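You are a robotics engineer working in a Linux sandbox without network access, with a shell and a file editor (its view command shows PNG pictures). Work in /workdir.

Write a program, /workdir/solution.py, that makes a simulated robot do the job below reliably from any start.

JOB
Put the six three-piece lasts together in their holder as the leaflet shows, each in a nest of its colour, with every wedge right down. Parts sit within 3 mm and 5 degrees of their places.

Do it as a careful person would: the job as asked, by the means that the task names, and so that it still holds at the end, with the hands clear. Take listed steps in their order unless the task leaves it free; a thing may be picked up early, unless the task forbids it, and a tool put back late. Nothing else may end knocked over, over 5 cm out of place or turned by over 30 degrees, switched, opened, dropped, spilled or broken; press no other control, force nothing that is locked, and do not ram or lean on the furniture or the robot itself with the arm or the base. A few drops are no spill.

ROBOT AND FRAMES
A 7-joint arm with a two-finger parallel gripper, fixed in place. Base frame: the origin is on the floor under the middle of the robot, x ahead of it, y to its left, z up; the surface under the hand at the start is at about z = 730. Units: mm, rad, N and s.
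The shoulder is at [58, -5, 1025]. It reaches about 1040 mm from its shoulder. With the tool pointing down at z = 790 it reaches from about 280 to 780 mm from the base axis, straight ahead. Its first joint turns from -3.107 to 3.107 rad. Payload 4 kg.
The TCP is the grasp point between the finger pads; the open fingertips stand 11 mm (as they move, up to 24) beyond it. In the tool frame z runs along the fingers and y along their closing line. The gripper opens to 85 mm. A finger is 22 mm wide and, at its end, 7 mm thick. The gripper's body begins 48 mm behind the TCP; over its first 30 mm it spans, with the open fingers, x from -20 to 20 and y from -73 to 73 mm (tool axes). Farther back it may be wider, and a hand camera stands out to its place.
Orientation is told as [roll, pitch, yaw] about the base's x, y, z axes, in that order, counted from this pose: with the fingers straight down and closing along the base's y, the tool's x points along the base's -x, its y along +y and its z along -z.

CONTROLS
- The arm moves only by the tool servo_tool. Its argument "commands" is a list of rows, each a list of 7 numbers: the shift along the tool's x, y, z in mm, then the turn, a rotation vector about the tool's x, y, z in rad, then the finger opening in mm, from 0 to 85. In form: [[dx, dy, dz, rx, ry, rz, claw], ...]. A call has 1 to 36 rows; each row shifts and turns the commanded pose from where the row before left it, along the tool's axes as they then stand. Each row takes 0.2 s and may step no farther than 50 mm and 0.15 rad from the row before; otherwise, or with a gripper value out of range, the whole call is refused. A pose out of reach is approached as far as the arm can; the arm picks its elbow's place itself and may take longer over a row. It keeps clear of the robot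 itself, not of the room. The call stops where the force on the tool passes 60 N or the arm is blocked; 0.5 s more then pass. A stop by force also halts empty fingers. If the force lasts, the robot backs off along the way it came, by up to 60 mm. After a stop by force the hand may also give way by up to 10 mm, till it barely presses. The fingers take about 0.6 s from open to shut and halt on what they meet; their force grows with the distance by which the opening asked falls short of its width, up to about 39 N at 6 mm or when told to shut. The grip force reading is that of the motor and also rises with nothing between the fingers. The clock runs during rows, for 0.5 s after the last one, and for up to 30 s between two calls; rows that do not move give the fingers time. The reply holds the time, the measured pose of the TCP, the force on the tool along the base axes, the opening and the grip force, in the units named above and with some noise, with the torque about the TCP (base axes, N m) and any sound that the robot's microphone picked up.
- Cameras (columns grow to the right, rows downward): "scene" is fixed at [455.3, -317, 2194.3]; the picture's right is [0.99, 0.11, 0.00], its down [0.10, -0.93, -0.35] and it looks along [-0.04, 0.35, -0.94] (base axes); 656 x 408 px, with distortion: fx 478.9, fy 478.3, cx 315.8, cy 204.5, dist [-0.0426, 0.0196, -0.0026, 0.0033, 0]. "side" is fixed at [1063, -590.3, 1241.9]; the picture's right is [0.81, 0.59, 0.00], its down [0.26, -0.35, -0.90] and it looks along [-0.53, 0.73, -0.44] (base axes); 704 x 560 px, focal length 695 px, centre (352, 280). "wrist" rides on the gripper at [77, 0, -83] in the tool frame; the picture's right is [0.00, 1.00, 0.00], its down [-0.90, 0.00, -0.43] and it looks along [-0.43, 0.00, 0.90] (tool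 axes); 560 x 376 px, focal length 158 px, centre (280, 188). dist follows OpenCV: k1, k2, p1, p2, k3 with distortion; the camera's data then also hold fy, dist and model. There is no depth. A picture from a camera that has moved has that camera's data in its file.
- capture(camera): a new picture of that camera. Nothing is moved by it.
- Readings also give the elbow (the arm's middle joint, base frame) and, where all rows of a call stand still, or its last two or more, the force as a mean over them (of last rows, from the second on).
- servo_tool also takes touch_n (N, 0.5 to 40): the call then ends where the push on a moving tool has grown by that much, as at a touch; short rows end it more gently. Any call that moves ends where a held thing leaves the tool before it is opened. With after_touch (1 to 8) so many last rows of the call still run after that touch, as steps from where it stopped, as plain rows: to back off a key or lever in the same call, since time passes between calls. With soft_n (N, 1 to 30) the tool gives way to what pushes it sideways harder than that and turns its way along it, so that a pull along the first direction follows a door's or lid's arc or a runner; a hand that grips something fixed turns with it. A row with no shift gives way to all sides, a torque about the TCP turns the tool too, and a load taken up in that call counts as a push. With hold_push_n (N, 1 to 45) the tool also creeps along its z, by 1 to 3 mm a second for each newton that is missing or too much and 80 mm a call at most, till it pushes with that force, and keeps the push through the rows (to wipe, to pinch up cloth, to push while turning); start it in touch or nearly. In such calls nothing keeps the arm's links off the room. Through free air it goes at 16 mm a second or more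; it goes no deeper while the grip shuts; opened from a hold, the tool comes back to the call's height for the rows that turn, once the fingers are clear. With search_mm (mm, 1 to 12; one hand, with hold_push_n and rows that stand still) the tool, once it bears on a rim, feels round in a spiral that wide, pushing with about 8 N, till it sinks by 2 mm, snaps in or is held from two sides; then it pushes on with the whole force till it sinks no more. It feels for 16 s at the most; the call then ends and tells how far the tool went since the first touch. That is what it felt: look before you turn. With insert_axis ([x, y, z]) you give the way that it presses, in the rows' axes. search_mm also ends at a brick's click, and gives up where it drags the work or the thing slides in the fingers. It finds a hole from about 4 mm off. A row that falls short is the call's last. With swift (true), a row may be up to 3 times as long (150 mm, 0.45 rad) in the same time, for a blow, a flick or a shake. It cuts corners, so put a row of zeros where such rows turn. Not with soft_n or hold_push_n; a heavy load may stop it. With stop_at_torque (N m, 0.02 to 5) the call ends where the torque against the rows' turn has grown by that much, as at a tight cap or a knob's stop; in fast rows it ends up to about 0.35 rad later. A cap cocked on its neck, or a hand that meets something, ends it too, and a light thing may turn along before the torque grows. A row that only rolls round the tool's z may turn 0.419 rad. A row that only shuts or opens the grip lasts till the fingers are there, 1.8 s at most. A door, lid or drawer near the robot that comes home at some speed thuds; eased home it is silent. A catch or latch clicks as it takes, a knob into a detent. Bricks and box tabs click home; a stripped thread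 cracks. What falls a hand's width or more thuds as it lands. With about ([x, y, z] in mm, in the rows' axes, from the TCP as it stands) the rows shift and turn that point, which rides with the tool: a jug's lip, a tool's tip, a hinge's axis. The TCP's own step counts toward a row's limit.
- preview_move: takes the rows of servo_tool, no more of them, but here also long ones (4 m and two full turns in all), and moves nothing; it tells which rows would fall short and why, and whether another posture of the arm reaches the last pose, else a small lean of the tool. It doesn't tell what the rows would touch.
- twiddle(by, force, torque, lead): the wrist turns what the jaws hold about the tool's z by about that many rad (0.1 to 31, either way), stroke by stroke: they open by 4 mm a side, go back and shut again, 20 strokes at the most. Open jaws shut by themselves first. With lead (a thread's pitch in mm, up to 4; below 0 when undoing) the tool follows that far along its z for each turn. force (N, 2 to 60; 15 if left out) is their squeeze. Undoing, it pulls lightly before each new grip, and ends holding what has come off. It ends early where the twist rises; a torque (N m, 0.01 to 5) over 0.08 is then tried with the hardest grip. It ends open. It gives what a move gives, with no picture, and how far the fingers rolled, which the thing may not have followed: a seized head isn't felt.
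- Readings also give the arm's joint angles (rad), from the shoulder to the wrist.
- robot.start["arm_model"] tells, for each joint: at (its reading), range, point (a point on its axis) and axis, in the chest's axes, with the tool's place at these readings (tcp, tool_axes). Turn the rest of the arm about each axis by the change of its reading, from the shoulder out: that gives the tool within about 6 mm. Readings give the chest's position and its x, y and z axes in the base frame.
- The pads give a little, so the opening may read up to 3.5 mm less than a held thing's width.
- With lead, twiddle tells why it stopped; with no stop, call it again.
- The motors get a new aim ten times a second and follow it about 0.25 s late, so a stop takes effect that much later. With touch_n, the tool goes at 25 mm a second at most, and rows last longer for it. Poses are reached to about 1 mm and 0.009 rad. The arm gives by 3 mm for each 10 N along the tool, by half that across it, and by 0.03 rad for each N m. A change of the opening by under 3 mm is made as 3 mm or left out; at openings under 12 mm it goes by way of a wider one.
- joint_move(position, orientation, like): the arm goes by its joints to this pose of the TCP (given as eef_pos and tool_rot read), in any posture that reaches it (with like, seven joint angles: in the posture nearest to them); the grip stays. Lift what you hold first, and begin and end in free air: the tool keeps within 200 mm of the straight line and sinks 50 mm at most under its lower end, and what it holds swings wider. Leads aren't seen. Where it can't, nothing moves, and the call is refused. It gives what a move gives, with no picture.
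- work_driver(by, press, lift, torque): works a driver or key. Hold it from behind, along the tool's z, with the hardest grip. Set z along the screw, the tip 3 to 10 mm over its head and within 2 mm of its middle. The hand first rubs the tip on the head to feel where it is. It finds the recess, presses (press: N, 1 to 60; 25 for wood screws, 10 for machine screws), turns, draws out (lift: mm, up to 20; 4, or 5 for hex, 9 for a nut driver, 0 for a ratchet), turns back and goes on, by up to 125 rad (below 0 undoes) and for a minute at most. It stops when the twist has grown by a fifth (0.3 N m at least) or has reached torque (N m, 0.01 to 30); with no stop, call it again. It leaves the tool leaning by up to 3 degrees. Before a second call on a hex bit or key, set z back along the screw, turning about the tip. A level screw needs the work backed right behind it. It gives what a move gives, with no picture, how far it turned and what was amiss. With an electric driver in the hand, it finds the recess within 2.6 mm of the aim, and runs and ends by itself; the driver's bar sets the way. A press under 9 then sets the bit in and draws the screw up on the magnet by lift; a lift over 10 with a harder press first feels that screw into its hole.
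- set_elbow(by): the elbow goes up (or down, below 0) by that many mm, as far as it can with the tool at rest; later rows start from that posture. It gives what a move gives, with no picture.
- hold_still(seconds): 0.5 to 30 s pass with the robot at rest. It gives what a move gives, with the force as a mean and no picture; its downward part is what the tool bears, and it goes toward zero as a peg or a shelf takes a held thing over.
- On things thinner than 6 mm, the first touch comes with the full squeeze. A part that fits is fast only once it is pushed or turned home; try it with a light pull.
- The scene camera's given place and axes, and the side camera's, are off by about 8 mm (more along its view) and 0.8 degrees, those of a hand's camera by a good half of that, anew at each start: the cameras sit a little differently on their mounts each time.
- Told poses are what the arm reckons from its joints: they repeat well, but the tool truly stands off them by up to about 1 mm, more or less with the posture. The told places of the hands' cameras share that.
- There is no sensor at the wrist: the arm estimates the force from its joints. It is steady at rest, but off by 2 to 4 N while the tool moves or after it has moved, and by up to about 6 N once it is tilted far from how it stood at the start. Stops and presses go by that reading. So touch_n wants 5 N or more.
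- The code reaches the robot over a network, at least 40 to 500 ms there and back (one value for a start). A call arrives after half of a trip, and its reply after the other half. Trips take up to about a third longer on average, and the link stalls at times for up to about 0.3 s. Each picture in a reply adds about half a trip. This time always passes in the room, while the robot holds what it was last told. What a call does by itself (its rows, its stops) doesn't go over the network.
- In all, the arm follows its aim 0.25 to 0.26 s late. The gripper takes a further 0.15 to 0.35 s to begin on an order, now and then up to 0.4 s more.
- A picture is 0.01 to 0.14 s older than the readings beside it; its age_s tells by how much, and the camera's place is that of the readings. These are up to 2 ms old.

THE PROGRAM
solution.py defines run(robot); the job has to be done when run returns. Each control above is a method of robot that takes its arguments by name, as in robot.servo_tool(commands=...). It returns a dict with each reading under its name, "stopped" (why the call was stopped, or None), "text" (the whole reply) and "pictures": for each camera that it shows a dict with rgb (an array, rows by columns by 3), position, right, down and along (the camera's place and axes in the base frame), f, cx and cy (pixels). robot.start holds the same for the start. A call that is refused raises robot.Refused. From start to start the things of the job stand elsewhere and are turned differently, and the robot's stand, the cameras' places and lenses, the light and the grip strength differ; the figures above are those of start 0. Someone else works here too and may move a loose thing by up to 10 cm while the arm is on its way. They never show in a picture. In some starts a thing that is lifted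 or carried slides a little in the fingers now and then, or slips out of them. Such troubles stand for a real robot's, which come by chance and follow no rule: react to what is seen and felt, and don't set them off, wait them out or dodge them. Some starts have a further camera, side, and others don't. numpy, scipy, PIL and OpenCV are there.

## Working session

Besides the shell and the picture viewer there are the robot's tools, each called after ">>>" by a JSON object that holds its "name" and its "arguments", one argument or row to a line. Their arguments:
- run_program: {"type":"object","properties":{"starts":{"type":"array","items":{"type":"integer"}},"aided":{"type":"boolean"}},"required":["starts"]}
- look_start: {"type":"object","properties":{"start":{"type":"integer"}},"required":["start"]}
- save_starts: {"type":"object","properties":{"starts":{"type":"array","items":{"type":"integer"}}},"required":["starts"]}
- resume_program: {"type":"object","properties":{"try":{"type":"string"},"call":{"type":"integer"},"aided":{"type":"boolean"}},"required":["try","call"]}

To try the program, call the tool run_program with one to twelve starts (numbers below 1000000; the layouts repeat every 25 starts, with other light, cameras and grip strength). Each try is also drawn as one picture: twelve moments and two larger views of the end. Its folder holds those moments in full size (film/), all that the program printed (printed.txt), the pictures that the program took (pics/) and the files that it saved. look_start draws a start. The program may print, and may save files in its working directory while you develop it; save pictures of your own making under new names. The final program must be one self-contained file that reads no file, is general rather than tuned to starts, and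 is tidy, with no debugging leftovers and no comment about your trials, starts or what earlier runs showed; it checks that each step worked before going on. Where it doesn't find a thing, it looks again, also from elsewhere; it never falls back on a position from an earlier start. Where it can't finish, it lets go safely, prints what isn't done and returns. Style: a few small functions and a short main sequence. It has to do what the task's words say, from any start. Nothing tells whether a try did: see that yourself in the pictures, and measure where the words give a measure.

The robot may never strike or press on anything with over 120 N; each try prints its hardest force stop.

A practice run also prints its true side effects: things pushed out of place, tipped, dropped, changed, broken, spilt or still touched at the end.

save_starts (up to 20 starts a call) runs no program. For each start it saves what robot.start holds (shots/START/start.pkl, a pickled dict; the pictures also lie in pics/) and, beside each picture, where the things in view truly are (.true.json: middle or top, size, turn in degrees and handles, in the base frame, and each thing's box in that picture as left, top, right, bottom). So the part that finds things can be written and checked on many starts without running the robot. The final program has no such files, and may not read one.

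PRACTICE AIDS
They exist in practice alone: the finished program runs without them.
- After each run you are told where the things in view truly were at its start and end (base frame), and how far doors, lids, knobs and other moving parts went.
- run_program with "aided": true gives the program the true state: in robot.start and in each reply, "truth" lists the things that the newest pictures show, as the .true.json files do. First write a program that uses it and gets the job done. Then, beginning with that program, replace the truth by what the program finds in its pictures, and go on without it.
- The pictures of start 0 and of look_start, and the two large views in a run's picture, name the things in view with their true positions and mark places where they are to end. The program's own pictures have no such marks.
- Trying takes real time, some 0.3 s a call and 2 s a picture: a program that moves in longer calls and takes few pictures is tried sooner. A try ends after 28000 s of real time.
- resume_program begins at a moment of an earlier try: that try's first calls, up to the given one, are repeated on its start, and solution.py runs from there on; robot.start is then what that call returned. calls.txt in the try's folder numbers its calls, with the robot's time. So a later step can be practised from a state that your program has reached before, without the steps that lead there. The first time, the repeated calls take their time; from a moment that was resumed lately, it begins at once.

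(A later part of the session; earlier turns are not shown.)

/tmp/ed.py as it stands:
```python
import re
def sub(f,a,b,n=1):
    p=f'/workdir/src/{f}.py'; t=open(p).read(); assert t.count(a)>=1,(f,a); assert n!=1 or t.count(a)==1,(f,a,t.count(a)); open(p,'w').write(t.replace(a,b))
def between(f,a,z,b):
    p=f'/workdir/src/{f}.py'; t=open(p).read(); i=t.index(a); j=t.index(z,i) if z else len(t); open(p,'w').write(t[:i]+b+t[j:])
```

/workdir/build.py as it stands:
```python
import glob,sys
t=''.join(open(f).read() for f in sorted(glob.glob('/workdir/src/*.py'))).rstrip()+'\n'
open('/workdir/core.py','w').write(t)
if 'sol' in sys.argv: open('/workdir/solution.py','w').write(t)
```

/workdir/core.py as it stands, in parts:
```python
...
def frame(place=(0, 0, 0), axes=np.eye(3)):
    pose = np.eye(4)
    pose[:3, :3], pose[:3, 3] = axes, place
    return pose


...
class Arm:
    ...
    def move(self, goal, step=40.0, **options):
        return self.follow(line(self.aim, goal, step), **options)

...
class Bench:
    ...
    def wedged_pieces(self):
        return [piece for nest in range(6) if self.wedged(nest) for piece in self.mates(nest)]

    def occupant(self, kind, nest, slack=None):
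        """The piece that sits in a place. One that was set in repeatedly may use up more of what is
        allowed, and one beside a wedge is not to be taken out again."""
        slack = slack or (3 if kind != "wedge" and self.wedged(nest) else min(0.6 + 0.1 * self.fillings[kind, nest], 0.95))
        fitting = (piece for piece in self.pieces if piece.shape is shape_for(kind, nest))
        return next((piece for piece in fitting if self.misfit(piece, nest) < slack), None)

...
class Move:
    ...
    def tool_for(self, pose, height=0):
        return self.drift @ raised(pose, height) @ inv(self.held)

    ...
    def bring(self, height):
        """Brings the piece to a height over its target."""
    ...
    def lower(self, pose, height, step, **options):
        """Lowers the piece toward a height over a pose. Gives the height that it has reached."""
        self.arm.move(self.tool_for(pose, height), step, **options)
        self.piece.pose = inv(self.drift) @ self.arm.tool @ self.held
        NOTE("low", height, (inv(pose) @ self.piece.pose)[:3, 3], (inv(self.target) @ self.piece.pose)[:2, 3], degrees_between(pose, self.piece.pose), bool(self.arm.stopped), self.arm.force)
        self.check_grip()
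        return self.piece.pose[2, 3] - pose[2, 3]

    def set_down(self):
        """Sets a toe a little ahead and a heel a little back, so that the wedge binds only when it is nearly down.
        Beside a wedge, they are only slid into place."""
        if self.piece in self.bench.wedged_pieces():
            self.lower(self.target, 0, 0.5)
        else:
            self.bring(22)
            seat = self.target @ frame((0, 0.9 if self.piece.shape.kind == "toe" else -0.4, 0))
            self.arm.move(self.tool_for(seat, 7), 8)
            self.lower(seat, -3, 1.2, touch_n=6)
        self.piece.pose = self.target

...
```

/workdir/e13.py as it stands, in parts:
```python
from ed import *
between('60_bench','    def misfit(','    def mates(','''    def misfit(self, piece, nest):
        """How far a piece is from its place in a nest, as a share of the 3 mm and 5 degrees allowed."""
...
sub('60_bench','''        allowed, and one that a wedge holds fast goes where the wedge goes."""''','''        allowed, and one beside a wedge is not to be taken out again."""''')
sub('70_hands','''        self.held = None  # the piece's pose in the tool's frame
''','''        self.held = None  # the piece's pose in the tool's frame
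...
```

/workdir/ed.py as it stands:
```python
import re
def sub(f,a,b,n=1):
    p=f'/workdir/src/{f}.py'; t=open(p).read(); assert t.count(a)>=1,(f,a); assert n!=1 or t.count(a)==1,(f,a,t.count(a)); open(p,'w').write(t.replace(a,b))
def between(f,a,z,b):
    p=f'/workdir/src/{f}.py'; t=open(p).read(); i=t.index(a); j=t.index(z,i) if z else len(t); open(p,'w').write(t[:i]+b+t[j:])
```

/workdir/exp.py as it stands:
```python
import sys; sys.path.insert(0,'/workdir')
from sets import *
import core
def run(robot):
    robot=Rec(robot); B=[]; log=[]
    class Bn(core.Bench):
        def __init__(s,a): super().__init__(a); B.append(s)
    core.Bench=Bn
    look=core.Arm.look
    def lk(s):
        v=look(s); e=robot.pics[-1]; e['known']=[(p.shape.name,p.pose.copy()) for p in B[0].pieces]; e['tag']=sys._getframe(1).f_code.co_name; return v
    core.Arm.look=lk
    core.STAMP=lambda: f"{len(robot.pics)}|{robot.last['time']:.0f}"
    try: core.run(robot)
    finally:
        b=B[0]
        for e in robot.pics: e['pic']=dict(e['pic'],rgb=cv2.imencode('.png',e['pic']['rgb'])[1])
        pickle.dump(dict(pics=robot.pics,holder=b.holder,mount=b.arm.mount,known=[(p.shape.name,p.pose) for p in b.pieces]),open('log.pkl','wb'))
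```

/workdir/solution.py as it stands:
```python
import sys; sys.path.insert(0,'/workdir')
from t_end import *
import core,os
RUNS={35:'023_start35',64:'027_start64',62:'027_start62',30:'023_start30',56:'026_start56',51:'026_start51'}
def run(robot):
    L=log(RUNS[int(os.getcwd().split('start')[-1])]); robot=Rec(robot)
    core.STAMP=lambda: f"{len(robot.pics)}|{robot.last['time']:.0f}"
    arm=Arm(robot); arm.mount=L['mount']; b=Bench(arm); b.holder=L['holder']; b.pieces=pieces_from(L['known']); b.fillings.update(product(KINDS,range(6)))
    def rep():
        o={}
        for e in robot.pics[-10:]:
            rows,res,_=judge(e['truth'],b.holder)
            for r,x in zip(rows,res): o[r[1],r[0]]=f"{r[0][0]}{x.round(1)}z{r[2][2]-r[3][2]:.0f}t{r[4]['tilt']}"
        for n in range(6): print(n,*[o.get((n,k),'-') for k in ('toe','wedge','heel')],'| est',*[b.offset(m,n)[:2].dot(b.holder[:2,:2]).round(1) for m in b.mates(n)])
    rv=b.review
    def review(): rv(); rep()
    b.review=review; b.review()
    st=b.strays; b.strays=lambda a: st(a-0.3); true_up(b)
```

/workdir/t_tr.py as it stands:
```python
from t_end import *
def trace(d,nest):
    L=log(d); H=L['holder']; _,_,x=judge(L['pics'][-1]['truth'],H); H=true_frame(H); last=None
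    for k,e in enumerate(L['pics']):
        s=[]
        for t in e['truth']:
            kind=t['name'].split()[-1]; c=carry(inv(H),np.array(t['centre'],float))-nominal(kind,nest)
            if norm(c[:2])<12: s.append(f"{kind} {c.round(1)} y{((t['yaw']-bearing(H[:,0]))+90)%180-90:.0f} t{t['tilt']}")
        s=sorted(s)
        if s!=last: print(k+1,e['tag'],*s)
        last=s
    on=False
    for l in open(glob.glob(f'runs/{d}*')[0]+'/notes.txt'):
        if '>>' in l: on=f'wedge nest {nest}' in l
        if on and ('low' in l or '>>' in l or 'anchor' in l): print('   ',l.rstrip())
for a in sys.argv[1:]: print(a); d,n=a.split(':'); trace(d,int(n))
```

```bash
cd /workdir && grep -v seek runs/029_start35/notes.txt | cut -c1-220
```

```text
10|1145 stray yellow heel 2 [1.0 -3.4 0.5] True
10|1145 >> yellow heel nest 2 [489.6 340.5 780.2] lean 3.53 0.01 [509.7 362.0] up 1.00 1.00 c 1.29
11|1156 pre 0.55 [0.0 -0.1 0.0] 0.06 False
11|1162 grip 40.50 40.46 [0.9 0.3 0.1]
11|1164 low 0 [0.3 -0.1 0.4] [0.3 -0.1] 0.13 False [1.3 -1.7 1.1]
12|1166 conf 0.74 [0.1 1.0 -0.0] 0.07
12|1166 stray blue left toe 4 [0.6 2.2 -1.2] True
12|1166 >> blue left toe nest 4 [656.1 271.4 774.0] lean 0.27 0.01 [626.5 243.6] up 1.00 1.00 c 3.60
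13|1170 pre 0.59 [-0.0 0.2 -0.0] 0.03 False
13|1176 grip 54.00 53.16 [0.4 1.2 2.1]
13|1178 low 0 [-0.4 1.0 -1.3] [-0.4 1.0] 0.28 False [0.4 1.4 0.4]
14|1180 conf 0.61 [-0.5 1.2 -0.0] 0.32
14|1180 stray blue right toe 5 [-0.2 2.2 -1.1] True
14|1180 >> blue right toe nest 5 [713.3 214.2 774.1] lean 5.22 5.01 [685.2 184.8] up 1.00 1.00 c 7.77
15|1183 pre 0.54 [-0.0 0.3 -0.1] 0.08 False
15|1190 grip 54.30 55.03 [1.7 0.7 -0.9]
15|1192 low 0 [-0.0 -0.1 -1.0] [-0.0 -0.1] 0.32 False [2.0 0.8 -1.7]
16|1194 conf 0.64 [0.9 0.9 -0.0] 0.77
26|1216 review ((0.73 0.43) (0.74 0.47) (0.75 0.75) (0.78 0.51) (0.76 0.47) (0.82 0.53) (0.69 0.39) (0.66 0.19) (0.79 0.28) (0.79 0.44) (0.70 0.64) (0.73 0.98) (0.56 -0.36) (0.57 -0.31) (0.54 0.03) (0.57 -0.29) (0.54 -0.
26|1216 stray blue heel 5 [1.4 -2.3 -1.2] True
26|1216 >> blue heel nest 5 [664.9 162.6 780.3] lean 1.85 0.01 [685.2 184.8] up 1.00 1.00 c 1.33
27|1229 pre 0.56 [-0.8 0.9 0.0] 0.08 False
27|1235 grip 43.50 43.39 [1.5 0.2 -0.3]
27|1237 low 0 [0.1 -0.0 -0.9] [0.1 -0.0] 0.31 False [-0.4 -1.7 -1.4]
28|1240 conf 0.61 [0.2 1.1 -0.0] 0.72
38|1262 review ((0.72 0.31) (0.77 0.45) (0.80 0.69) (0.75 0.50) (0.79 0.44) (0.82 0.68) (0.69 0.35) (0.65 0.25) (0.78 0.27) (0.81 0.41) (0.71 0.72) (0.79 0.65) (0.58 -0.41) (0.57 -0.38) (0.55 -0.02) (0.58 -0.34) (0.54 -0
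```

```bash
cd /workdir && export OMP_NUM_THREADS=1 OPENBLAS_NUM_THREADS=1 && cat > e15.py <<'E'
from ed import *
between('70_hands','''        if self.piece in self.bench.wedged_pieces():
            self.lower''','''            self.arm.move(self.tool_for(seat, 7), 8)''','''        seat = self.target @ frame((0, 0.9 if self.piece.shape.kind == "toe" else -0.5, 0))
        if self.piece in self.bench.wedged_pieces():
            self.lower(seat, 0, 0.5)
        else:
            self.bring(22)
''')
sub('60_bench','min(0.6 + 0.1 * self.fillings[kind, nest], 0.95)','min(0.65 + 0.1 * self.fillings[kind, nest], 0.95)')
E
python3 e15.py && python3 build.py && cp exp.py solution.py
```

```text
(no output)
```

>>> {"name": "run_program", "arguments": {
  "starts": [65,66,67,68,70,71],
  "aided": true
}}

```text
start 65: the program ran to its end; ended at 968 s after 575 calls; force stops 0; side effects: none; picture: runs/030_start65/film.png
truly, at the start (base frame, mm): left last toe middle [249.0, 628.0, 756.0], turned 25.0 degrees; last heel middle [871.0, -177.0, 756.0], turned -165.0 degrees; last wedge middle [571.0, 131.0, 772.0], turned -15.0 degrees; right last toe middle [866.0, 75.0, 765.0], turned -47.0 degrees; last heel middle [315.0, 559.0, 765.0], turned 54.0 degrees; last wedge middle [429.0, 273.0, 772.0], turned -155.0 degrees; left last toe middle [964.0, -39.0, 763.0], turned 105.0 degrees; last heel middle [319.0, 280.0, 767.0], turned 7.0 degrees; last wedge middle [438.0, 148.0, 774.0], turned -50.0 degrees; right last toe middle [330.0, 444.0, 767.0], turned -53.0 degrees; last heel middle [661.0, 15.0, 767.0], turned -90.0 degrees; last wedge middle [633.0, 80.0, 774.0], turned 128.0 degrees; left last toe middle [703.0, -83.0, 769.0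], turned 21.0 degrees; last heel middle [263.0, 374.0, 769.0], turned -30.0 degrees; last wedge middle [467.0, 86.0, 776.0], turned -26.0 degrees; right last toe middle [417.0, 571.0, 769.0], turned -147.0 degrees
truly, at the end (base frame, mm): left last toe middle [492.0, 438.0, 781.0], turned -45.0 degrees; last heel middle [445.0, 391.0, 781.0], turned -45.0 degrees; last wedge middle [522.0, 351.0, 788.0], turned -45.0 degrees; right last toe middle [550.0, 380.0, 781.0], turned -45.0 degrees; last heel middle [503.0, 331.0, 781.0], turned -45.0 degrees; last wedge middle [464.0, 410.0, 788.0], turned 135.0 degrees; left last toe middle [611.0, 322.0, 783.0], turned -46.0 degrees; last heel middle [618.0, 212.0, 783.0], turned -44.0 degrees; last wedge middle [580.0, 292.0, 790.0], turned -46.0 degrees; right last toe middle [668.0, 264.0, 783.0], turned -45.0 degrees; last heel middle [559.0, 271.0, 783.0], turned -45.0 degrees; last wedge middle [638.0, 233.0, 790.0], turned 135.0 degrees; left last toe middle [730.0, 206.0, 785.0], turned -46.0 degrees; last heel middle [734.0, 93.0, 785.0], turned -45.0 degrees; last wedge middle [756.0, 114.0, 792.0], turned -45.0 degrees; right last toe middle [788.0, 147.0, 785.0], turned -45.0 degrees
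All six lasts are in their nests.

start 66: the program ran to its end; ended at 863 s after 502 calls; force stops 0; side effects: none; picture: runs/030_start66/film.png
truly, at the start (base frame, mm): left last toe middle [295.0, 542.0, 761.0], turned 54.0 degrees; last heel middle [974.0, -20.0, 765.0], turned 170.0 degrees; last wedge middle [612.0, 86.0, 772.0], turned -159.0 degrees; right last toe middle [820.0, -48.0, 765.0], turned 44.0 degrees; last heel middle [299.0, 372.0, 765.0], turned -6.0 degrees; last wedge middle [442.0, 237.0, 772.0], turned -46.0 degrees; left last toe middle [953.0, -126.0, 763.0], turned -78.0 degrees; last heel middle [345.0, 176.0, 767.0], turned -111.0 degrees; last wedge middle [479.0, 92.0, 774.0], turned 111.0 degrees; right last toe middle [380.0, 410.0, 767.0], turned -40.0 degrees; last heel middle [724.0, -56.0, 767.0], turned 18.0 degrees; last wedge middle [629.0, -16.0, 774.0], turned 129.0 degrees; left last toe middle [877.0, -247.0, 760.0], turned -120.0 degrees; last heel middle [226.0, 431.0, 769.0], turned -28.0 degrees; last wedge middle [530.0, 57.0, 776.0], turned -41.0 degrees; right last toe middle [467.0, 497.0, 769.0], turned -42.0 degrees
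truly, at the end (base frame, mm): left last toe middle [527.0, 403.0, 781.0], turned -45.0 degrees; last heel middle [479.0, 355.0, 781.0], turned -46.0 degrees; last wedge middle [557.0, 315.0, 788.0], turned -45.0 degrees; right last toe middle [585.0, 345.0, 781.0], turned -44.0 degrees; last heel middle [538.0, 296.0, 781.0], turned -45.0 degrees; last wedge middle [499.0, 374.0, 788.0], turned -45.0 degrees; left last toe middle [645.0, 287.0, 783.0], turned -44.0 degrees; last heel middle [654.0, 177.0, 783.0], turned -45.0 degrees; last wedge middle [615.0, 256.0, 790.0], turned 136.0 degrees; right last toe middle [704.0, 229.0, 783.0], turned -45.0 degrees; last heel middle [594.0, 235.0, 783.0], turned -45.0 degrees; last wedge middle [673.0, 197.0, 790.0], turned 135.0 degrees; left last toe middle [765.0, 170.0, 785.0], turned -46.0 degrees; last heel middle [768.0, 57.0, 785.0], turned -45.0 degrees; last wedge middle [730.0, 138.0, 792.0], turned -45.0 degrees; right last toe middle [822.0, 111.0, 785.0], turned -45.0 degrees
All six lasts are in their nests.

start 67: the program ran to its end; ended at 1778 s after 950 calls; force stops 0; side effects: none; picture: runs/030_start67/film.png
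truly, at the start (base frame, mm): left last toe middle [323.0, 548.0, 765.0], turned -42.0 degrees; last heel middle [752.0, -168.0, 765.0], turned 37.0 degrees; last wedge middle [549.0, 68.0, 772.0], turned -154.0 degrees; right last toe middle [848.0, 10.0, 765.0], turned -15.0 degrees; last heel middle [176.0, 539.0, 756.0], turned -95.0 degrees; last wedge middle [347.0, 247.0, 772.0], turned 133.0 degrees; left last toe middle [926.0, -77.0, 764.0], turned 22.0 degrees; last heel middle [284.0, 303.0, 767.0], turned -90.0 degrees; last wedge middle [414.0, 110.0, 774.0], turned 176.0 degrees; right last toe middle [232.0, 631.0, 758.0], turned -63.0 degrees; last heel middle [555.0, -56.0, 767.0], turned -115.0 degrees; last wedge middle [583.0, 25.0, 774.0], turned -48.0 degrees; left last toe middle [744.0, -49.0, 769.0], turned -46.0 degrees; last heel middle [178.0, 382.0, 769.0], turned -28.0 degrees; last wedge middle [460.0, 56.0, 776.0], turned -41.0 degrees; right last toe middle [396.0, 497.0, 769.0], turned -42.0 degrees
truly, at the end (base frame, mm): left last toe middle [457.0, 402.0, 781.0], turned -44.0 degrees; last heel middle [410.0, 355.0, 781.0], turned -45.0 degrees; last wedge middle [487.0, 316.0, 788.0], turned -45.0 degrees; right last toe middle [514.0, 345.0, 781.0], turned -45.0 degrees; last heel middle [468.0, 297.0, 781.0], turned -45.0 degrees; last wedge middle [429.0, 373.0, 788.0], turned 136.0 degrees; left last toe middle [574.0, 287.0, 783.0], turned -46.0 degrees; last heel middle [583.0, 176.0, 783.0], turned -44.0 degrees; last wedge middle [542.0, 256.0, 790.0], turned 135.0 degrees; right last toe middle [633.0, 229.0, 783.0], turned -44.0 degrees; last heel middle [522.0, 236.0, 783.0], turned -44.0 degrees; last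 wedge middle [604.0, 198.0, 790.0], turned -44.0 degrees; left last toe middle [695.0, 170.0, 785.0], turned -45.0 degrees; last heel middle [697.0, 58.0, 785.0], turned -47.0 degrees; last wedge middle [662.0, 138.0, 792.0], turned -46.0 degrees; right last toe middle [752.0, 111.0, 785.0], turned -47.0 degrees
The yellow right toe was not moved as planned: it slipped.
The green left toe was not moved as planned: things are not where they were.
The blue right toe was not moved as planned: things are not where they were.
The blue right toe was not moved as planned: something is in its way.
The blue right toe was not moved as planned: it slipped.
The green right toe was not moved as planned: things are not where they were.
The green right toe was not moved as planned: things are not where they were.
The yellow left toe was not moved as planned: it slipped.
The yellow left toe was not moved as planned: it slipped.
The yellow left toe was not moved as planned: it sits askew in the fingers.
The yellow left toe was not moved as planned: it is not seen where it was set down.
The yellow heel was not moved as planned: things are not where they were.
The green wedge was not moved as planned: things are not where they were.
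The yellow wedge was not moved as planned: things are not where they were.
The yellow wedge was not moved as planned: things are not where they were.
The yellow right toe was not moved as planned: things are not where they were.
The blue heel was not moved as planned: things are not where they were.
All six lasts are in their nests.

start 68: the program ran to its end; ended at 1085 s after 598 calls; force stops 0; side effects: none; picture: runs/030_start68/film.png
truly, at the start (base frame, mm): left last toe middle [331.0, 662.0, 765.0], turned -172.0 degrees; last heel middle [829.0, -102.0, 756.0], turned -63.0 degrees; last wedge middle [601.0, 219.0, 772.0], turned -45.0 degrees; right last toe middle [882.0, 163.0, 765.0], turned 165.0 degrees; last heel middle [194.0, 579.0, 759.0], turned -171.0 degrees; last wedge middle [403.0, 411.0, 772.0], turned 158.0 degrees; left last toe middle [978.0, 12.0, 758.0], turned -111.0 degrees; last heel middle [340.0, 382.0, 767.0], turned 165.0 degrees; last wedge middle [452.0, 252.0, 774.0], turned -18.0 degrees; right last toe middle [221.0, 445.0, 767.0], turned -158.0 degrees; last heel middle [722.0, 109.0, 767.0], turned 137.0 degrees; last wedge middle [651.0, 121.0, 774.0], turned -23.0 degrees; left last toe middle [807.0, 58.0, 769.0], turned 19.0 degrees; last heel middle [318.0, 457.0, 769.0], turned 142.0 degrees; last wedge middle [530.0, 198.0, 776.0], turned -41.0 degrees; right last toe middle [383.0, 537.0, 769.0], turned -53.0 degrees
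truly, at the end (base frame, mm): left last toe middle [528.0, 544.0, 781.0], turned -45.0 degrees; last heel middle [538.0, 438.0, 781.0], turned -44.0 degrees; last wedge middle [557.0, 456.0, 788.0], turned -44.0 degrees; right last toe middle [585.0, 486.0, 781.0], turned -44.0 degrees; last heel middle [480.0, 497.0, 781.0], turned -45.0 degrees; last wedge middle [499.0, 516.0, 788.0], turned 135.0 degrees; left last toe middle [646.0, 428.0, 783.0], turned -45.0 degrees; last heel middle [595.0, 378.0, 783.0], turned -45.0 degrees; last wedge middle [673.0, 339.0, 790.0], turned -47.0 degrees; right last toe middle [704.0, 369.0, 783.0], turned -47.0 degrees; last heel middle [652.0, 319.0, 783.0], turned -47.0 degrees; last wedge middle [615.0, 398.0, 790.0], turned -45.0 degrees; left last toe middle [763.0, 311.0, 785.0], turned -46.0 degrees; last heel middle [769.0, 200.0, 785.0], turned -44.0 degrees; last wedge middle [790.0, 222.0, 792.0], turned -45.0 degrees; right last toe middle [822.0, 255.0, 785.0], turned -45.0 degrees
All six lasts are in their nests.

start 70: the program ran to its end; ended at 1023 s after 667 calls; force stops 0; side effects: none; picture: runs/030_start70/film.png
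truly, at the start (base frame, mm): left last toe middle [194.0, 646.0, 756.0], turned 104.0 degrees; last heel middle [909.0, 29.0, 765.0], turned 68.0 degrees; last wedge middle [520.0, 109.0, 772.0], turned -48.0 degrees; right last toe middle [795.0, 75.0, 765.0], turned -47.0 degrees; last heel middle [189.0, 530.0, 765.0], turned -8.0 degrees; last wedge middle [336.0, 272.0, 772.0], turned -46.0 degrees; left last toe middle [908.0, -106.0, 758.0], turned -179.0 degrees; last heel middle [252.0, 276.0, 767.0], turned 108.0 degrees; last wedge middle [368.0, 148.0, 774.0], turned -50.0 degrees; right last toe middle [274.0, 445.0, 767.0], turned -40.0 degrees; last heel middle [580.0, -65.0, 767.0], turned 117.0 degrees; last wedge middle [585.0, 34.0, 774.0], turned -67.0 degrees; left last toe middle [755.0, -31.0, 769.0], turned 69.0 degrees; last heel middle [197.0, 319.0, 769.0], turned -20.0 degrees; last wedge middle [390.0, 70.0, 776.0], turned -138.0 degrees; right last toe middle [310.0, 558.0, 769.0], turned 63.0 degrees
truly, at the end (base frame, mm): left last toe middle [422.0, 437.0, 781.0], turned -44.0 degrees; last heel middle [372.0, 390.0, 781.0], turned -50.0 degrees; last wedge middle [393.0, 409.0, 788.0], turned -45.0 degrees; right last toe middle [479.0, 380.0, 781.0], turned -45.0 degrees; last heel middle [433.0, 332.0, 781.0], turned -45.0 degrees; last wedge middle [451.0, 351.0, 788.0], turned -45.0 degrees; left last toe middle [540.0, 322.0, 783.0], turned -45.0 degrees; last heel middle [489.0, 272.0, 783.0], turned -46.0 degrees; last wedge middle [509.0, 291.0, 790.0], turned -45.0 degrees; right last toe middle [598.0, 265.0, 783.0], turned -45.0 degrees; last heel middle [546.0, 212.0, 783.0], turned -46.0 degrees; last wedge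 middle [567.0, 233.0, 790.0], turned -43.0 degrees; left last toe middle [658.0, 205.0, 785.0], turned -45.0 degrees; last heel middle [604.0, 151.0, 785.0], turned -45.0 degrees; last wedge middle [625.0, 173.0, 792.0], turned -45.0 degrees; right last toe middle [716.0, 146.0, 785.0], turned -45.0 degrees
The yellow right toe was not moved as planned: it slipped.
The green left toe was not moved as planned: it is not seen where it was set down.
The yellow heel was not moved as planned: it slipped.
All six lasts are in their nests.

start 71: the program ran to its end; ended at 1180 s after 633 calls; force stops 0; side effects: none; picture: runs/030_start71/film.png
truly, at the start (base frame, mm): left last toe middle [340.0, 679.0, 765.0], turned 121.0 degrees; last heel middle [956.0, 61.0, 756.0], turned 126.0 degrees; last wedge middle [530.0, 219.0, 772.0], turned -45.0 degrees; right last toe middle [831.0, -24.0, 762.0], turned 174.0 degrees; last heel middle [69.0, 579.0, 756.0], turned 98.0 degrees; last wedge middle [353.0, 349.0, 772.0], turned 81.0 degrees; left last toe middle [820.0, 116.0, 767.0], turned 129.0 degrees; last heel middle [280.0, 324.0, 767.0], turned -43.0 degrees; last wedge middle [403.0, 254.0, 774.0], turned -50.0 degrees; right last toe middle [309.0, 551.0, 767.0], turned -40.0 degrees; last heel middle [554.0, 107.0, 767.0], turned 136.0 degrees; last wedge middle [583.0, 166.0, 774.0], turned -48.0 degrees; left last toe middle [731.0, 58.0, 769.0], turned 38.0 degrees; last heel middle [207.0, 539.0, 769.0], turned -140.0 degrees; last wedge middle [460.0, 198.0, 776.0], turned -41.0 degrees; right last toe middle [241.0, 635.0, 769.0], turned -155.0 degrees
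truly, at the end (base frame, mm): left last toe middle [457.0, 544.0, 781.0], turned -45.0 degrees; last heel middle [410.0, 496.0, 781.0], turned -43.0 degrees; last wedge middle [428.0, 515.0, 788.0], turned -43.0 degrees; right last toe middle [514.0, 486.0, 781.0], turned -44.0 degrees; last heel middle [469.0, 438.0, 781.0], turned -44.0 degrees; last wedge middle [487.0, 457.0, 788.0], turned 136.0 degrees; left last toe middle [576.0, 428.0, 783.0], turned -45.0 degrees; last heel middle [584.0, 319.0, 783.0], turned -45.0 degrees; last wedge middle [544.0, 398.0, 790.0], turned -45.0 degrees; right last toe middle [633.0, 370.0, 783.0], turned -45.0 degrees; last heel middle [524.0, 378.0, 783.0], turned -45.0 degrees; last wedge middle [604.0, 339.0, 790.0], turned -45.0 degrees; left last toe middle [694.0, 312.0, 785.0], turned -45.0 degrees; last heel middle [697.0, 198.0, 785.0], turned -46.0 degrees; last wedge middle [719.0, 220.0, 792.0], turned -45.0 degrees; right last toe middle [752.0, 254.0, 785.0], turned -45.0 degrees
The green left toe was not moved as planned: it slipped.
All six lasts are in their nests.
```

```bash
cd /workdir && export OMP_NUM_THREADS=1 OPENBLAS_NUM_THREADS=1; python3 t_end.py 030 | head -6; python3 t_rev.py 030; grep -h -E "stray" runs/030*/notes.txt; python3 t_tr.py 030_start70:0 | cut -c1-200; grep review runs/030_start70/notes.txt | cut -c1-420
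```

```text
030_start65 worst ('wedge', 0) [0.76 1.39] dz [] tilt [(('wedge', 1), 1), (('wedge', 2), 2), (('wedge', 3), 1)]
030_start66 worst ('wedge', 4) [-1.42 -0.78] dz [] tilt [(('wedge', 2), 2), (('wedge', 4), 1)]
030_start67 worst ('heel', 2) [-1.49 -1.68] dz [] tilt [(('wedge', 2), 1)]
030_start68 worst ('toe', 5) [-1.8   1.11] dz [] tilt [(('wedge', 0), 1), (('wedge', 3), 1)]
030_start70 worst ('toe', 3) [-1.    1.79] dz [] tilt [(('wedge', 0), 1), (('wedge', 1), 1), (('wedge', 3), 1)]
030_start71 worst ('heel', 0) [1.76 0.27] dz [] tilt [(('wedge', 5), 1)]
toe 36 true [-0.1   0.69] [0.69 0.63] est-true [0.04 0.58] [0.63 0.42] [1.39 1.18]
    0 [0.21 0.79] [-0.19  0.52] [0.72 0.55]
    1 [-0.39  0.97] [-0.    0.59] [0.61 0.37]
    2 [-0.11  0.32] [0.33 0.64] [0.41 0.29]
heel 30 true [ 0.13 -0.31] [0.8  0.84] est-true [ 0.46 -0.07] [0.68 0.45] [2.13 1.07]
    0 [0.74 0.05] [0.2  0.07] [0.79 0.5 ]
    1 [-0.21 -0.56] [ 0.38 -0.07] [0.24 0.39]
    2 [-0.42 -0.52] [ 1.16 -0.35] [0.56 0.33]
wedge 30 true [0.13 0.38] [0.82 0.67] est-true [0.17 0.17] [0.61 0.39] [1.3  1.16]
    0 [0.8 0.6] [-0.31  0.12] [0.49 0.33]
    1 [-0.27  0.26] [0.34 0.26] [0.4  0.42]
    2 [-0.4  0.2] [0.79 0.08] [0.37 0.4 ]
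('030_start67', 'toe', 3, array([-1.22,  2.36]), array([-0.79,  1.08]))
164|863 stray yellow heel 2 [1.1 -2.4 1.1] True
176|910 stray blue heel 5 [2.2 -1.2 -0.9] True
336|1626 stray yellow right toe 3 [-0.8 2.3 -0.6] True
341|1668 stray blue right toe 5 [-0.3 2.4 -0.7] True
343|1710 stray blue heel 5 [3.2 -0.0 -1.3] True
180|1027 stray yellow right toe 3 [-1.5 2.1 -0.6] True
182|1050 stray blue right toe 5 [-1.6 1.9 -1.0] False
203|947 stray yellow heel 3 [1.4 -2.2 -0.2] True
205|968 stray blue left toe 4 [0.5 2.3 -0.9] True
207|981 stray blue right toe 5 [-0.8 2.4 -0.8] True
188|1089 stray blue left toe 4 [0.2 2.3 -1.1] True
190|1114 stray blue right toe 5 [-0.5 3.8 -0.3] True
192|1129 stray blue heel 5 [2.2 0.2 -1.4] True
030_start70:0
1 find_holder
54 carry_to toe [ 0.2 -0.7 86.3] y-1 t2
55 carry_to toe [-0.5 -0.  22.3] y-1 t1
56 confirm toe [-0.5 -2.9  0.3] y0 t0
72 bring toe [-0.5 -2.9 35.3] y1 t0
73 carry_to toe [ 0.9 -0.  87.3] y0 t1
74 carry_to toe [ 0.9 -0.  22.3] y0 t3
75 confirm toe [0.9 1.4 0.3] y0 t0
144 carry_to heel [ 0.6  0.6 86.3] y1 t0 toe [0.9 1.4 0.3] y0 t0
145 carry_to heel [-0.2 -0.1 22.3] y0 t0 toe [0.9 1.4 0.3] y0 t0
146 confirm heel [ 0.6 -0.8  0.3] y1 t0 toe [0.9 1.4 0.3] y0 t0
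184 carry_to heel [ 0.6 -0.8  0.3] y1 t0 toe [0.9 1.4 0.3] y0 t0 wedge [-0.2  0.5 88.4] y0 t1
185 carry_to heel [ 0.6 -0.8  0.3] y1 t0 toe [0.9 1.4 0.3] y0 t0 wedge [ 0.6  1.2 67.4] y0 t0
186 take heel [-0.2 -1.5  0.3] y-5 t0 toe [1.6 0.7 0.3] y1 t0 wedge [1.3 0.5 0.4] y0 t1
    181|833 >> green wedge nest 0 [520.0 108.3 764.0] lean 0.63 0.01 [390.7 409.0] up 1.00 1.00 c 0.68
    185|846 anchor [0.6 -0.5 -0.1] 0.09
    185|851 low 35.30 [-0.3 0.6 38.7] [-0.0 1.1] 0.19 False [-1.5 1.6 4.9]
    185|852 low 30.71 [-0.2 1.5 37.3] [0.1 1.9] 0.19 False [0.1 1.0 9.5]
    185|853 low 22.71 [-0.6 1.1 31.5] [-0.1 0.6] 0.10 False [-0.4 -0.6 13.1]
    185|854 low 14.71 [-1.2 1.6 22.7] [-0.4 1.1] 0.30 False [-1.9 0.6 10.9]
    185|856 low 6.71 [-1.6 2.0 14.0] [-0.4 1.3] 0.26 False [-1.7 0.7 11.8]
    185|857 low -4.00 [-1.6 2.5 6.3] [-0.1 1.3] 0.48 False [-1.9 -0.3 16.3]
    185|858 low -8.00 [-1.0 0.2 -3.2] [0.7 -1.1] 0.21 False [0.7 0.3 9.0]
    185|859 low -12.00 [-0.5 -0.6 -3.5] [0.7 -0.8] 0.34 False [-0.4 -2.1 16.8]
    185|860 low -3.98 [0.2 -0.9 -3.3] [0.2 -0.4] 0.14 False [2.1 0.1 2.2]
95|382 review ((0.70 0.56) (0.66 0.58) (0.75 0.30) (0.74 0.25) (0.77 0.61) (0.79 0.76))
110|426 review ((0.68 0.57) (0.69 0.58) (0.73 0.26) (0.72 0.26) (0.75 0.62) (0.80 0.71))
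169|738 review ((0.70 0.67) (0.72 0.52) (0.71 0.34) (0.70 0.16) (0.73 0.48) (0.75 0.60) (0.72 0.60) (0.67 0.38) (0.68 0.54) (0.66 0.38) (0.72 0.17) (0.71 0.50))
203|947 review ((0.74 0.77) (0.67 0.70) (0.78 0.62) (0.73 0.69) (0.76 0.82) (0.79 0.89) (0.68 0.70) (0.66 0.55) (0.76 0.36) (0.74 0.89) (0.71 0.41) (0.79 0.57) (0.56 -0.38) (0.50 -0.50) (0.48 -0.20) (0.56 -0.15) (0.51 -0.38) (0.53 -0.45))
219|1014 review ((0.70 0.73) (0.65 0.73) (0.80 0.62) (0.74 0.74) (0.79 0.42) (0.81 0.33) (0.69 0.68) (0.57 0.50) (0.76 0.43) (0.71 0.50) (0.65 0.35) (0.73 0.79) (0.57 -0.34) (0.51 -0.49) (0.47 -0.29) (0.57 -0.19) (0.52 -0.41) (0.54 -0.45))
```

```bash
cd /workdir && grep -v -E " (low|anchor|seek|grip) " runs/030_start67/notes.txt | cut -c1-190 | head -170
```

```text
0|0 unwind [0.9 0.3 -0.0 1.5 0.0 1.3 2.2]
39|122 new 17 ((green wedge 0.55 [347.7 245.9 764.3] 1.00))
70|216 new 17 ((green wedge 0.54 [549.5 66.9 765.0] 1.00))
74|255 >> blue left toe nest 4 [739.6 -55.6 759.0] lean 0.42 0.03 [660.9 136.3] up 1.00 1.00 c 3.60
75|265 pre 0.75 [-0.3 0.0 -0.5] 0.08 False
76|272 hold 0.80 [0.0 -0.7 0.1] [0.4 2.0 0.3] 53.40
77|276 hold 0.83 [-0.4 -0.0 -0.2] [-0.6 -0.6 -0.7] 53.40
78|277 hold 0.80 [0.4 -0.1 -0.0] [0.1 0.6 -0.4] 53.40
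79|285 conf 0.54 [0.1 1.4 -0.0] 0.18
79|285 >> yellow right toe nest 3 [226.6 628.1 748.2] lean 1.23 0.03 [602.9 195.9] up 1.00 1.00 c 6.00
80|290 pre 0.76 [-0.2 -0.1 1.0] 0.34 False
81|297 hold 0.82 [-0.0 0.8 -0.7] [0.1 -1.7 -1.8] 48.40
81|304 stop stopped in row 20: the held thing left the tool; the command [1.1 0.3 0.6] 0.27 [0.6 0.7 0.0] [0.4 0.8 0.1 1.1 -0.1 1.1 0.5]
81|304 !! it slipped
85|313 new 16 ((yellow right toe 0.69 [632.3 214.1 776.6] 0.99) (green wedge 0.51 [549.2 66.1 764.2] 1.00))
85|313 >> green left toe nest 0 [318.8 542.8 755.7] lean 9.65 9.99 [427.1 372.9] up 1.00 1.00 c 5.52
86|348 pre 0.59 [-0.5 -0.0 -0.2] 0.19 True
86|348 !! things are not where they were
90|355 >> green left toe nest 0 [318.3 543.0 756.3] lean 9.73 9.99 [427.1 372.9] up 1.00 1.00 c 5.52
91|358 pre 0.64 [0.1 -0.1 -0.4] 0.21 False
92|365 hold 0.76 [-0.8 -0.1 -0.1] [0.1 1.9 -1.6] 48.00
93|368 hold 0.89 [-0.6 0.1 -0.0] [0.3 -1.1 0.2] 48.00
94|370 hold 0.78 [0.8 -0.2 -0.5] [0.4 -0.5 0.0] 48.00
95|376 conf 0.55 [0.1 1.9 -0.0] 0.40
95|376 >> blue right toe nest 5 [391.4 490.7 759.1] lean 0.32 0.03 [719.7 77.5] up 1.00 1.00 c 8.11
96|379 pre 0.00 [0.0 -0.0 -0.0] 0.00 True
96|379 !! things are not where they were
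100|386 lost blue right toe 0.02 [391.4 490.7 759.1]
100|386 new 17 ((blue right toe 0.72 [335.5 534.8 757.6] 1.00))
100|386 >> yellow right toe nest 3 [632.3 214.1 776.6] lean 7.57 0.03 [602.9 195.9] up 0.99 1.00 c 6.00
101|390 pre 0.74 [-0.2 0.3 0.3] 0.23 False
102|397 hold 0.77 [0.5 0.7 -0.1] [-0.5 0.2 -0.6] 48.80
103|399 hold 0.61 [-0.3 -0.1 0.1] [-0.2 -0.1 -0.3] 48.80
104|401 hold 0.63 [0.3 0.3 0.5] [-0.4 1.8 0.6] 48.80
105|407 conf 0.57 [-0.3 0.1 0.0] 0.18
105|407 >> blue right toe nest 5 [335.5 534.8 757.6] lean 0.20 0.03 [719.7 77.5] up 1.00 1.00 c 8.11
106|412 pre 0.74 [-0.7 -0.4 0.1] 0.14 False
107|419 hold 0.86 [0.1 0.2 0.6] [-0.2 -0.8 -0.4] 56.60
108|424 hold 0.92 [-0.8 -0.1 -0.6] [-0.8 -0.5 0.7] 56.60
108|424 !! something is in its way
108|432 stop stopped in row 26: the held thing left the tool; the command [-0.3 0.5 0.4] 0.10 [0.3 -2.5 1.2] [1.1 0.9 0.1 1.2 -0.1 1.0 -0.1]
112|451 lost blue right toe 0.01 [335.2 532.4 756.4]
112|451 new 17 ((blue right toe 0.76 [314.4 587.4 758.6] 1.00))
116|464 >> blue right toe nest 5 [314.4 587.4 758.6] lean 5.47 5.01 [719.7 77.5] up 1.00 1.00 c 7.77
117|500 pre 0.80 [-0.1 -0.3 0.5] 0.12 False
118|507 hold 0.79 [0.3 0.5 -0.3] [0.3 0.4 -0.2] 54.20
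119|512 hold 0.76 [-0.4 -0.2 1.3] [0.5 2.0 0.4] 54.20
119|516 stop stopped in row 6: the held thing left the tool; the commande [0.2 0.4 41.1] 0.49 [-0.2 -0.8 1.5] [0.2 1.1 0.1 0.7 -0.1 1.3 0.7]
119|516 !! it slipped
123|526 new 17 ((blue right toe 0.66 [745.9 106.7 774.4] 1.00))
123|526 >> green right toe nest None [847.5 3.1 755.1] lean 14.26 15.00 [365.8 463.6] up 1.00 1.00 c 4.37
124|536 pre 0.67 [-0.0 0.1 0.1] 0.10 True
124|536 !! things are not where they were
128|544 >> green right toe nest None [847.0 3.2 755.5] lean 14.95 15.00 [298.1 475.7] up 1.00 1.00 c 4.37
129|552 pre 0.67 [0.0 0.2 0.1] 0.13 False
130|559 hold 0.84 [1.0 -0.5 -0.6] [-1.4 0.3 0.3] 64.70
131|564 hold 0.84 [-0.2 -0.6 1.2] [-1.7 -0.9 -0.0] 64.00
132|567 hold 0.81 [0.4 -0.0 -0.7] [-0.3 -0.3 -0.2] 64.00
133|573 conf 0.78 [0.6 0.7 -0.0] 0.23
133|573 >> green right toe nest 1 [316.4 505.0 756.5] lean 0.23 0.03 [485.9 314.1] up 1.00 1.00 c 4.15
134|579 pre 0.69 [0.4 0.3 -0.7] 0.08 True
134|579 !! things are not where they were
138|586 new 17 ((green right toe 0.65 [317.4 505.5 755.2] 1.00))
138|586 >> green right toe nest 1 [317.4 505.5 755.2] lean 0.30 0.03 [485.9 314.1] up 1.00 1.00 c 4.15
139|592 pre 0.70 [-0.3 -0.2 0.0] 0.33 False
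140|600 hold 0.86 [-0.9 0.5 -0.3] [0.3 1.3 -0.3] 48.40
141|604 hold 0.87 [-0.9 0.0 -0.4] [-0.4 -2.7 -0.7] 48.40
142|606 hold 0.88 [1.1 0.2 0.3] [0.4 3.0 1.3] 48.40
143|612 conf 0.77 [-0.2 1.8 -0.0] 0.27
143|612 >> yellow left toe nest None [927.6 -83.0 755.6] lean 41.81 45.00 [363.4 462.8] up 0.98 1.00 c 3.13
144|625 pre 0.89 [-0.6 -0.4 -0.1] 0.21 False
145|632 hold 0.85 [-0.0 -0.5 3.1] [-0.5 0.0 -0.4] 70.60
145|636 stop stopped in row 4: the held thing left the tool; the commande [364.8 -335.1 -3.7] 174.80 [0.3 -0.4 -0.5] [-0.1 1.3 0.6 0.5 -1.1 1.1 -2.3]
145|636 !! it slipped
149|653 new 17 ((yellow left toe 0.75 [931.6 -79.7 756.4] 0.98))
149|653 >> yellow left toe nest None [931.6 -79.7 756.4] lean 37.73 45.00 [295.9 474.6] up 0.98 1.00 c 3.13
150|683 pre 0.78 [0.3 -0.1 0.4] 0.16 False
151|691 hold 0.84 [-0.3 -0.7 0.7] [1.1 1.2 -0.9] 69.80
152|700 hold 0.92 [-0.2 0.2 0.3] [-0.5 0.1 -0.5] 69.80
152|703 elbow [1.8 1.2 1.0 1.1 -0.2 1.4 -1.7]
153|705 hold 0.71 [0.5 -0.1 -0.5] [-0.1 0.3 -0.3] 69.80
154|711 conf 0.69 [-0.4 1.0 0.1] 0.74
154|711 >> yellow left toe nest 2 [315.6 505.8 757.8] lean 5.00 4.99 [544.0 254.6] up 1.00 1.00 c 5.72
154|713 elbow [1.5 1.1 0.2 1.1 0.5 1.3 -2.2]
155|719 pre 0.81 [0.6 0.3 0.5] 0.09 False
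156|726 hold 0.79 [-0.0 -0.1 1.0] [0.1 0.4 -0.7] 51.90
156|730 stop stopped in row 5: the held thing left the tool; the commande [-224.8 199.8 -0.1] 11.46 [0.8 0.0 2.3] [0.8 0.9 -0.5 1.2 0.4 1.3 -0.3]
156|730 !! it slipped
187|827 lost green heel 0.14 [177.4 538.8 751.5]
187|827 new 16 ((green heel 0.55 [165.2 537.0 752.0] 1.00) (yellow left toe 0.56 [188.7 587.1 752.6] -0.34))
191|868 new 17 ((green wedge 0.56 [347.6 246.0 763.8] 1.00))
195|885 new 17 ((green wedge 0.53 [549.5 66.5 763.8] 1.00))
199|904 new 17 ((green heel 0.62 [165.5 536.8 752.3] 1.00))
199|904 >> yellow left toe nest None [188.8 586.7 752.9] lean 25.89 50.00 [287.1 485.8] up -0.32 0.77 c 5.55
200|920 pre 0.67 [-0.5 -0.0 0.4] 0.33 False
201|927 hold 0.66 [-0.4 0.1 0.4] [1.7 0.3 -0.8] 75.30
201|929 elbow [1.1 1.1 -0.2 0.9 -0.2 1.3 1.1]
202|934 hold 0.41 [-0.4 -0.3 -0.3] [0.4 2.6 -2.5] 75.30
202|934 slid 0.46 [-0.6 0.5 0.7] 1.62
202|934 !! it sits askew in the fingers
210|995 >> yellow left toe nest None [188.4 586.3 750.7] lean 16.64 50.00 [299.2 385.6] up -0.28 0.77 c 6.06
211|1002 pre 0.63 [0.6 -0.7 1.0] 0.58 False
212|1008 hold 0.72 [1.7 -0.4 -1.3] [1.0 1.5 -0.9] 69.40
213|1013 hold 0.54 [-0.5 -0.3 0.4] [-0.4 -0.3 0.7] 69.40
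213|1013 slid 0.58 [-0.7 -0.3 0.2] 1.80
214|1016 hold 0.54 [0.8 0.3 0.0] [0.4 1.0 -0.7] 69.40
214|1016 slid 0.56 [0.6 0.1 -0.1] 1.18
218|1034 new 17 ((yellow left toe 0.71 [303.8 417.5 757.3] 1.00))
218|1034 >> yellow left toe nest 2 [303.8 417.5 757.3] lean 4.41 4.99 [544.0 254.6] up 1.00 1.00 c 5.72
219|1039 pre 0.46 [-0.0 -0.4 -0.0] 0.07 True
220|1046 hold 0.55 [0.2 -0.3 0.6] [-0.5 -0.5 -0.2] 51.90
220|1046 slid 0.56 [0.4 -0.5 2.4] 10.74
221|1050 hold 0.82 [-0.9 -0.2 -0.0] [-0.1 -1.0 0.1] 51.90
222|1052 hold 0.80 [1.3 0.1 0.2] [-0.9 -0.2 -0.3] 51.90
223|1058 conf 0.31 [-0.1 2.0 -0.0] 0.20
223|1058 !! it is not seen where it was set down
227|1065 new 17 ((yellow left toe 0.65 [570.4 279.8 774.5] 1.00))
237|1106 review ((0.67 0.48) (0.72 0.51) (0.70 0.30) (0.65 0.18) (0.75 0.51) (0.77 0.58))
237|1106 >> blue heel nest 5 [178.5 383.4 764.2] lean 0.35 0.03 [719.7 77.5] up 1.00 1.00 c 1.33
238|1138 pre 0.71 [0.0 -0.3 -0.1] 0.09 False
239|1145 hold 0.72 [-0.6 -0.1 0.1] [0.1 0.9 0.5] 43.30
240|1150 hold 0.70 [-0.3 -0.0 0.3] [-0.1 0.3 0.0] 43.30
241|1152 hold 0.69 [0.0 0.0 0.4] [-0.2 0.4 0.3] 43.30
242|1158 conf 0.64 [-0.2 1.3 -0.1] 1.11
242|1158 >> yellow heel nest 3 [286.2 302.2 761.3] lean 0.33 0.03 [602.9 195.9] up 1.00 1.00 c 1.29
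243|1164 pre 0.77 [-0.1 0.4 0.4] 0.17 False
244|1170 hold 0.85 [0.4 -0.3 -1.2] [0.3 0.7 1.0] 40.60
245|1174 hold 0.78 [-0.6 -0.0 0.4] [0.0 -0.3 0.1] 40.60
246|1176 hold 0.76 [-0.0 0.0 0.6] [0.0 0.7 -0.2] 40.60
247|1182 conf 0.55 [0.5 0.9 -0.0] 0.20
247|1182 >> green heel nest 1 [165.7 536.8 751.1] lean 0.09 0.03 [485.9 314.1] up 1.00 1.00 c 1.41
248|1188 pre 0.65 [-0.5 -0.0 0.2] 0.08 False
249|1195 hold 0.17 [1.0 -0.1 0.6] [-0.3 -0.3 0.4] 29.60
249|1195 slid 0.46 [8.0 -0.3 20.6] 12.53
250|1200 hold 0.52 [-0.9 0.1 1.0] [1.3 -0.3 -0.5] 29.60
250|1200 slid 0.68 [-1.3 -0.1 8.7] 12.05
251|1203 hold 0.70 [0.1 -0.1 0.6] [-0.0 1.2 0.4] 29.60
252|1209 conf 0.54 [0.3 0.5 -0.0] 1.15
252|1209 >> blue heel nest 4 [627.6 -23.6 765.6] lean 0.62 0.03 [660.9 136.3] up 1.00 1.00 c 1.62
253|1213 pre 0.53 [-0.5 -0.6 0.1] 0.30 False
254|1220 hold 0.63 [-0.1 0.1 1.3] [-0.3 1.2 0.1] 43.30
255|1224 hold 0.66 [-0.7 -0.0 0.4] [0.1 -0.3 -0.2] 43.30
256|1226 hold 0.66 [0.5 0.3 -0.3] [-0.3 0.3 -0.7] 43.30
257|1232 conf 0.61 [-0.2 0.4 -0.0] 0.19
257|1232 >> yellow heel nest 2 [557.4 -57.8 764.0] lean 1.06 0.03 [544.0 254.6] up 1.00 1.00 c 1.29
258|1237 pre 0.67 [-0.3 -0.4 0.2] 0.28 True
258|1237 !! things are not where they were
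262|1246 >> green heel nest 0 [752.1 -168.2 761.5] lean 0.80 0.03 [427.1 372.9] up 1.00 1.00 c 1.41
263|1253 pre 0.67 [-0.1 -0.2 -0.1] 0.12 False
264|1259 hold 0.73 [-0.3 -0.0 0.5] [0.1 1.4 0.2] 37.40
265|1265 hold 0.71 [0.7 0.1 -0.4] [-0.1 2.7 -0.1] 37.40
266|1267 hold 0.65 [-0.1 -0.0 0.3] [0.1 0.3 -0.2] 37.40
267|1273 conf 0.58 [0.7 2.3 -0.1] 0.92
267|1273 >> green heel nest 0 [411.9 356.7 778.2] lean 0.10 0.03 [427.1 372.9] up 1.00 1.00 c 1.41
268|1275 pre 0.54 [-0.0 -0.3 0.0] 0.03 False
269|1282 hold 0.70 [-1.1 0.1 0.1] [0.1 -0.2 0.1] 37.40
270|1283 hold 0.71 [-0.4 -0.1 0.5] [0.0 0.2 0.6] 37.40
271|1285 hold 0.69 [0.3 -0.1 0.2] [-0.1 0.7 0.1] 37.40
272|1292 conf 0.52 [0.3 1.1 -0.0] 0.82
272|1292 >> yellow heel nest 2 [557.4 -57.8 764.5] lean 0.38 0.03 [544.0 254.6] up 1.00 1.00 c 1.29
273|1296 pre 0.74 [-0.1 -0.6 -0.0] 0.19 False
274|1303 hold 0.83 [-0.4 -0.2 1.4] [0.1 0.8 1.0] 40.60
275|1307 hold 0.73 [-0.6 0.2 0.2] [-0.2 -0.4 -0.5] 40.60
276|1309 hold 0.70 [0.2 -0.2 0.3] [0.0 0.7 0.7] 40.60
277|1316 conf 0.53 [0.7 1.0 -0.0] 1.06
287|1334 review ((0.65 0.57) (0.72 0.45) (0.67 0.24) (0.62 0.16) (0.72 0.37) (0.72 0.57) (0.75 0.51) (0.66 0.52) (0.61 0.60) (0.61 0.44) (0.67 0.43) (0.67 0.30))
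287|1334 >> blue wedge nest 5 [424.5 182.6 767.2] lean 0.68 0.03 [719.7 77.5] up 1.00 1.00 c 0.48
288|1344 pre 0.52 [0.2 0.0 -0.0] 0.04 False
289|1349 hold 0.74 [-1.2 -0.1 -0.2] [0.5 -1.0 -1.0] 14.80
290|1353 hold 0.68 [0.0 -0.1 0.5] [0.1 0.6 0.4] 14.80
```

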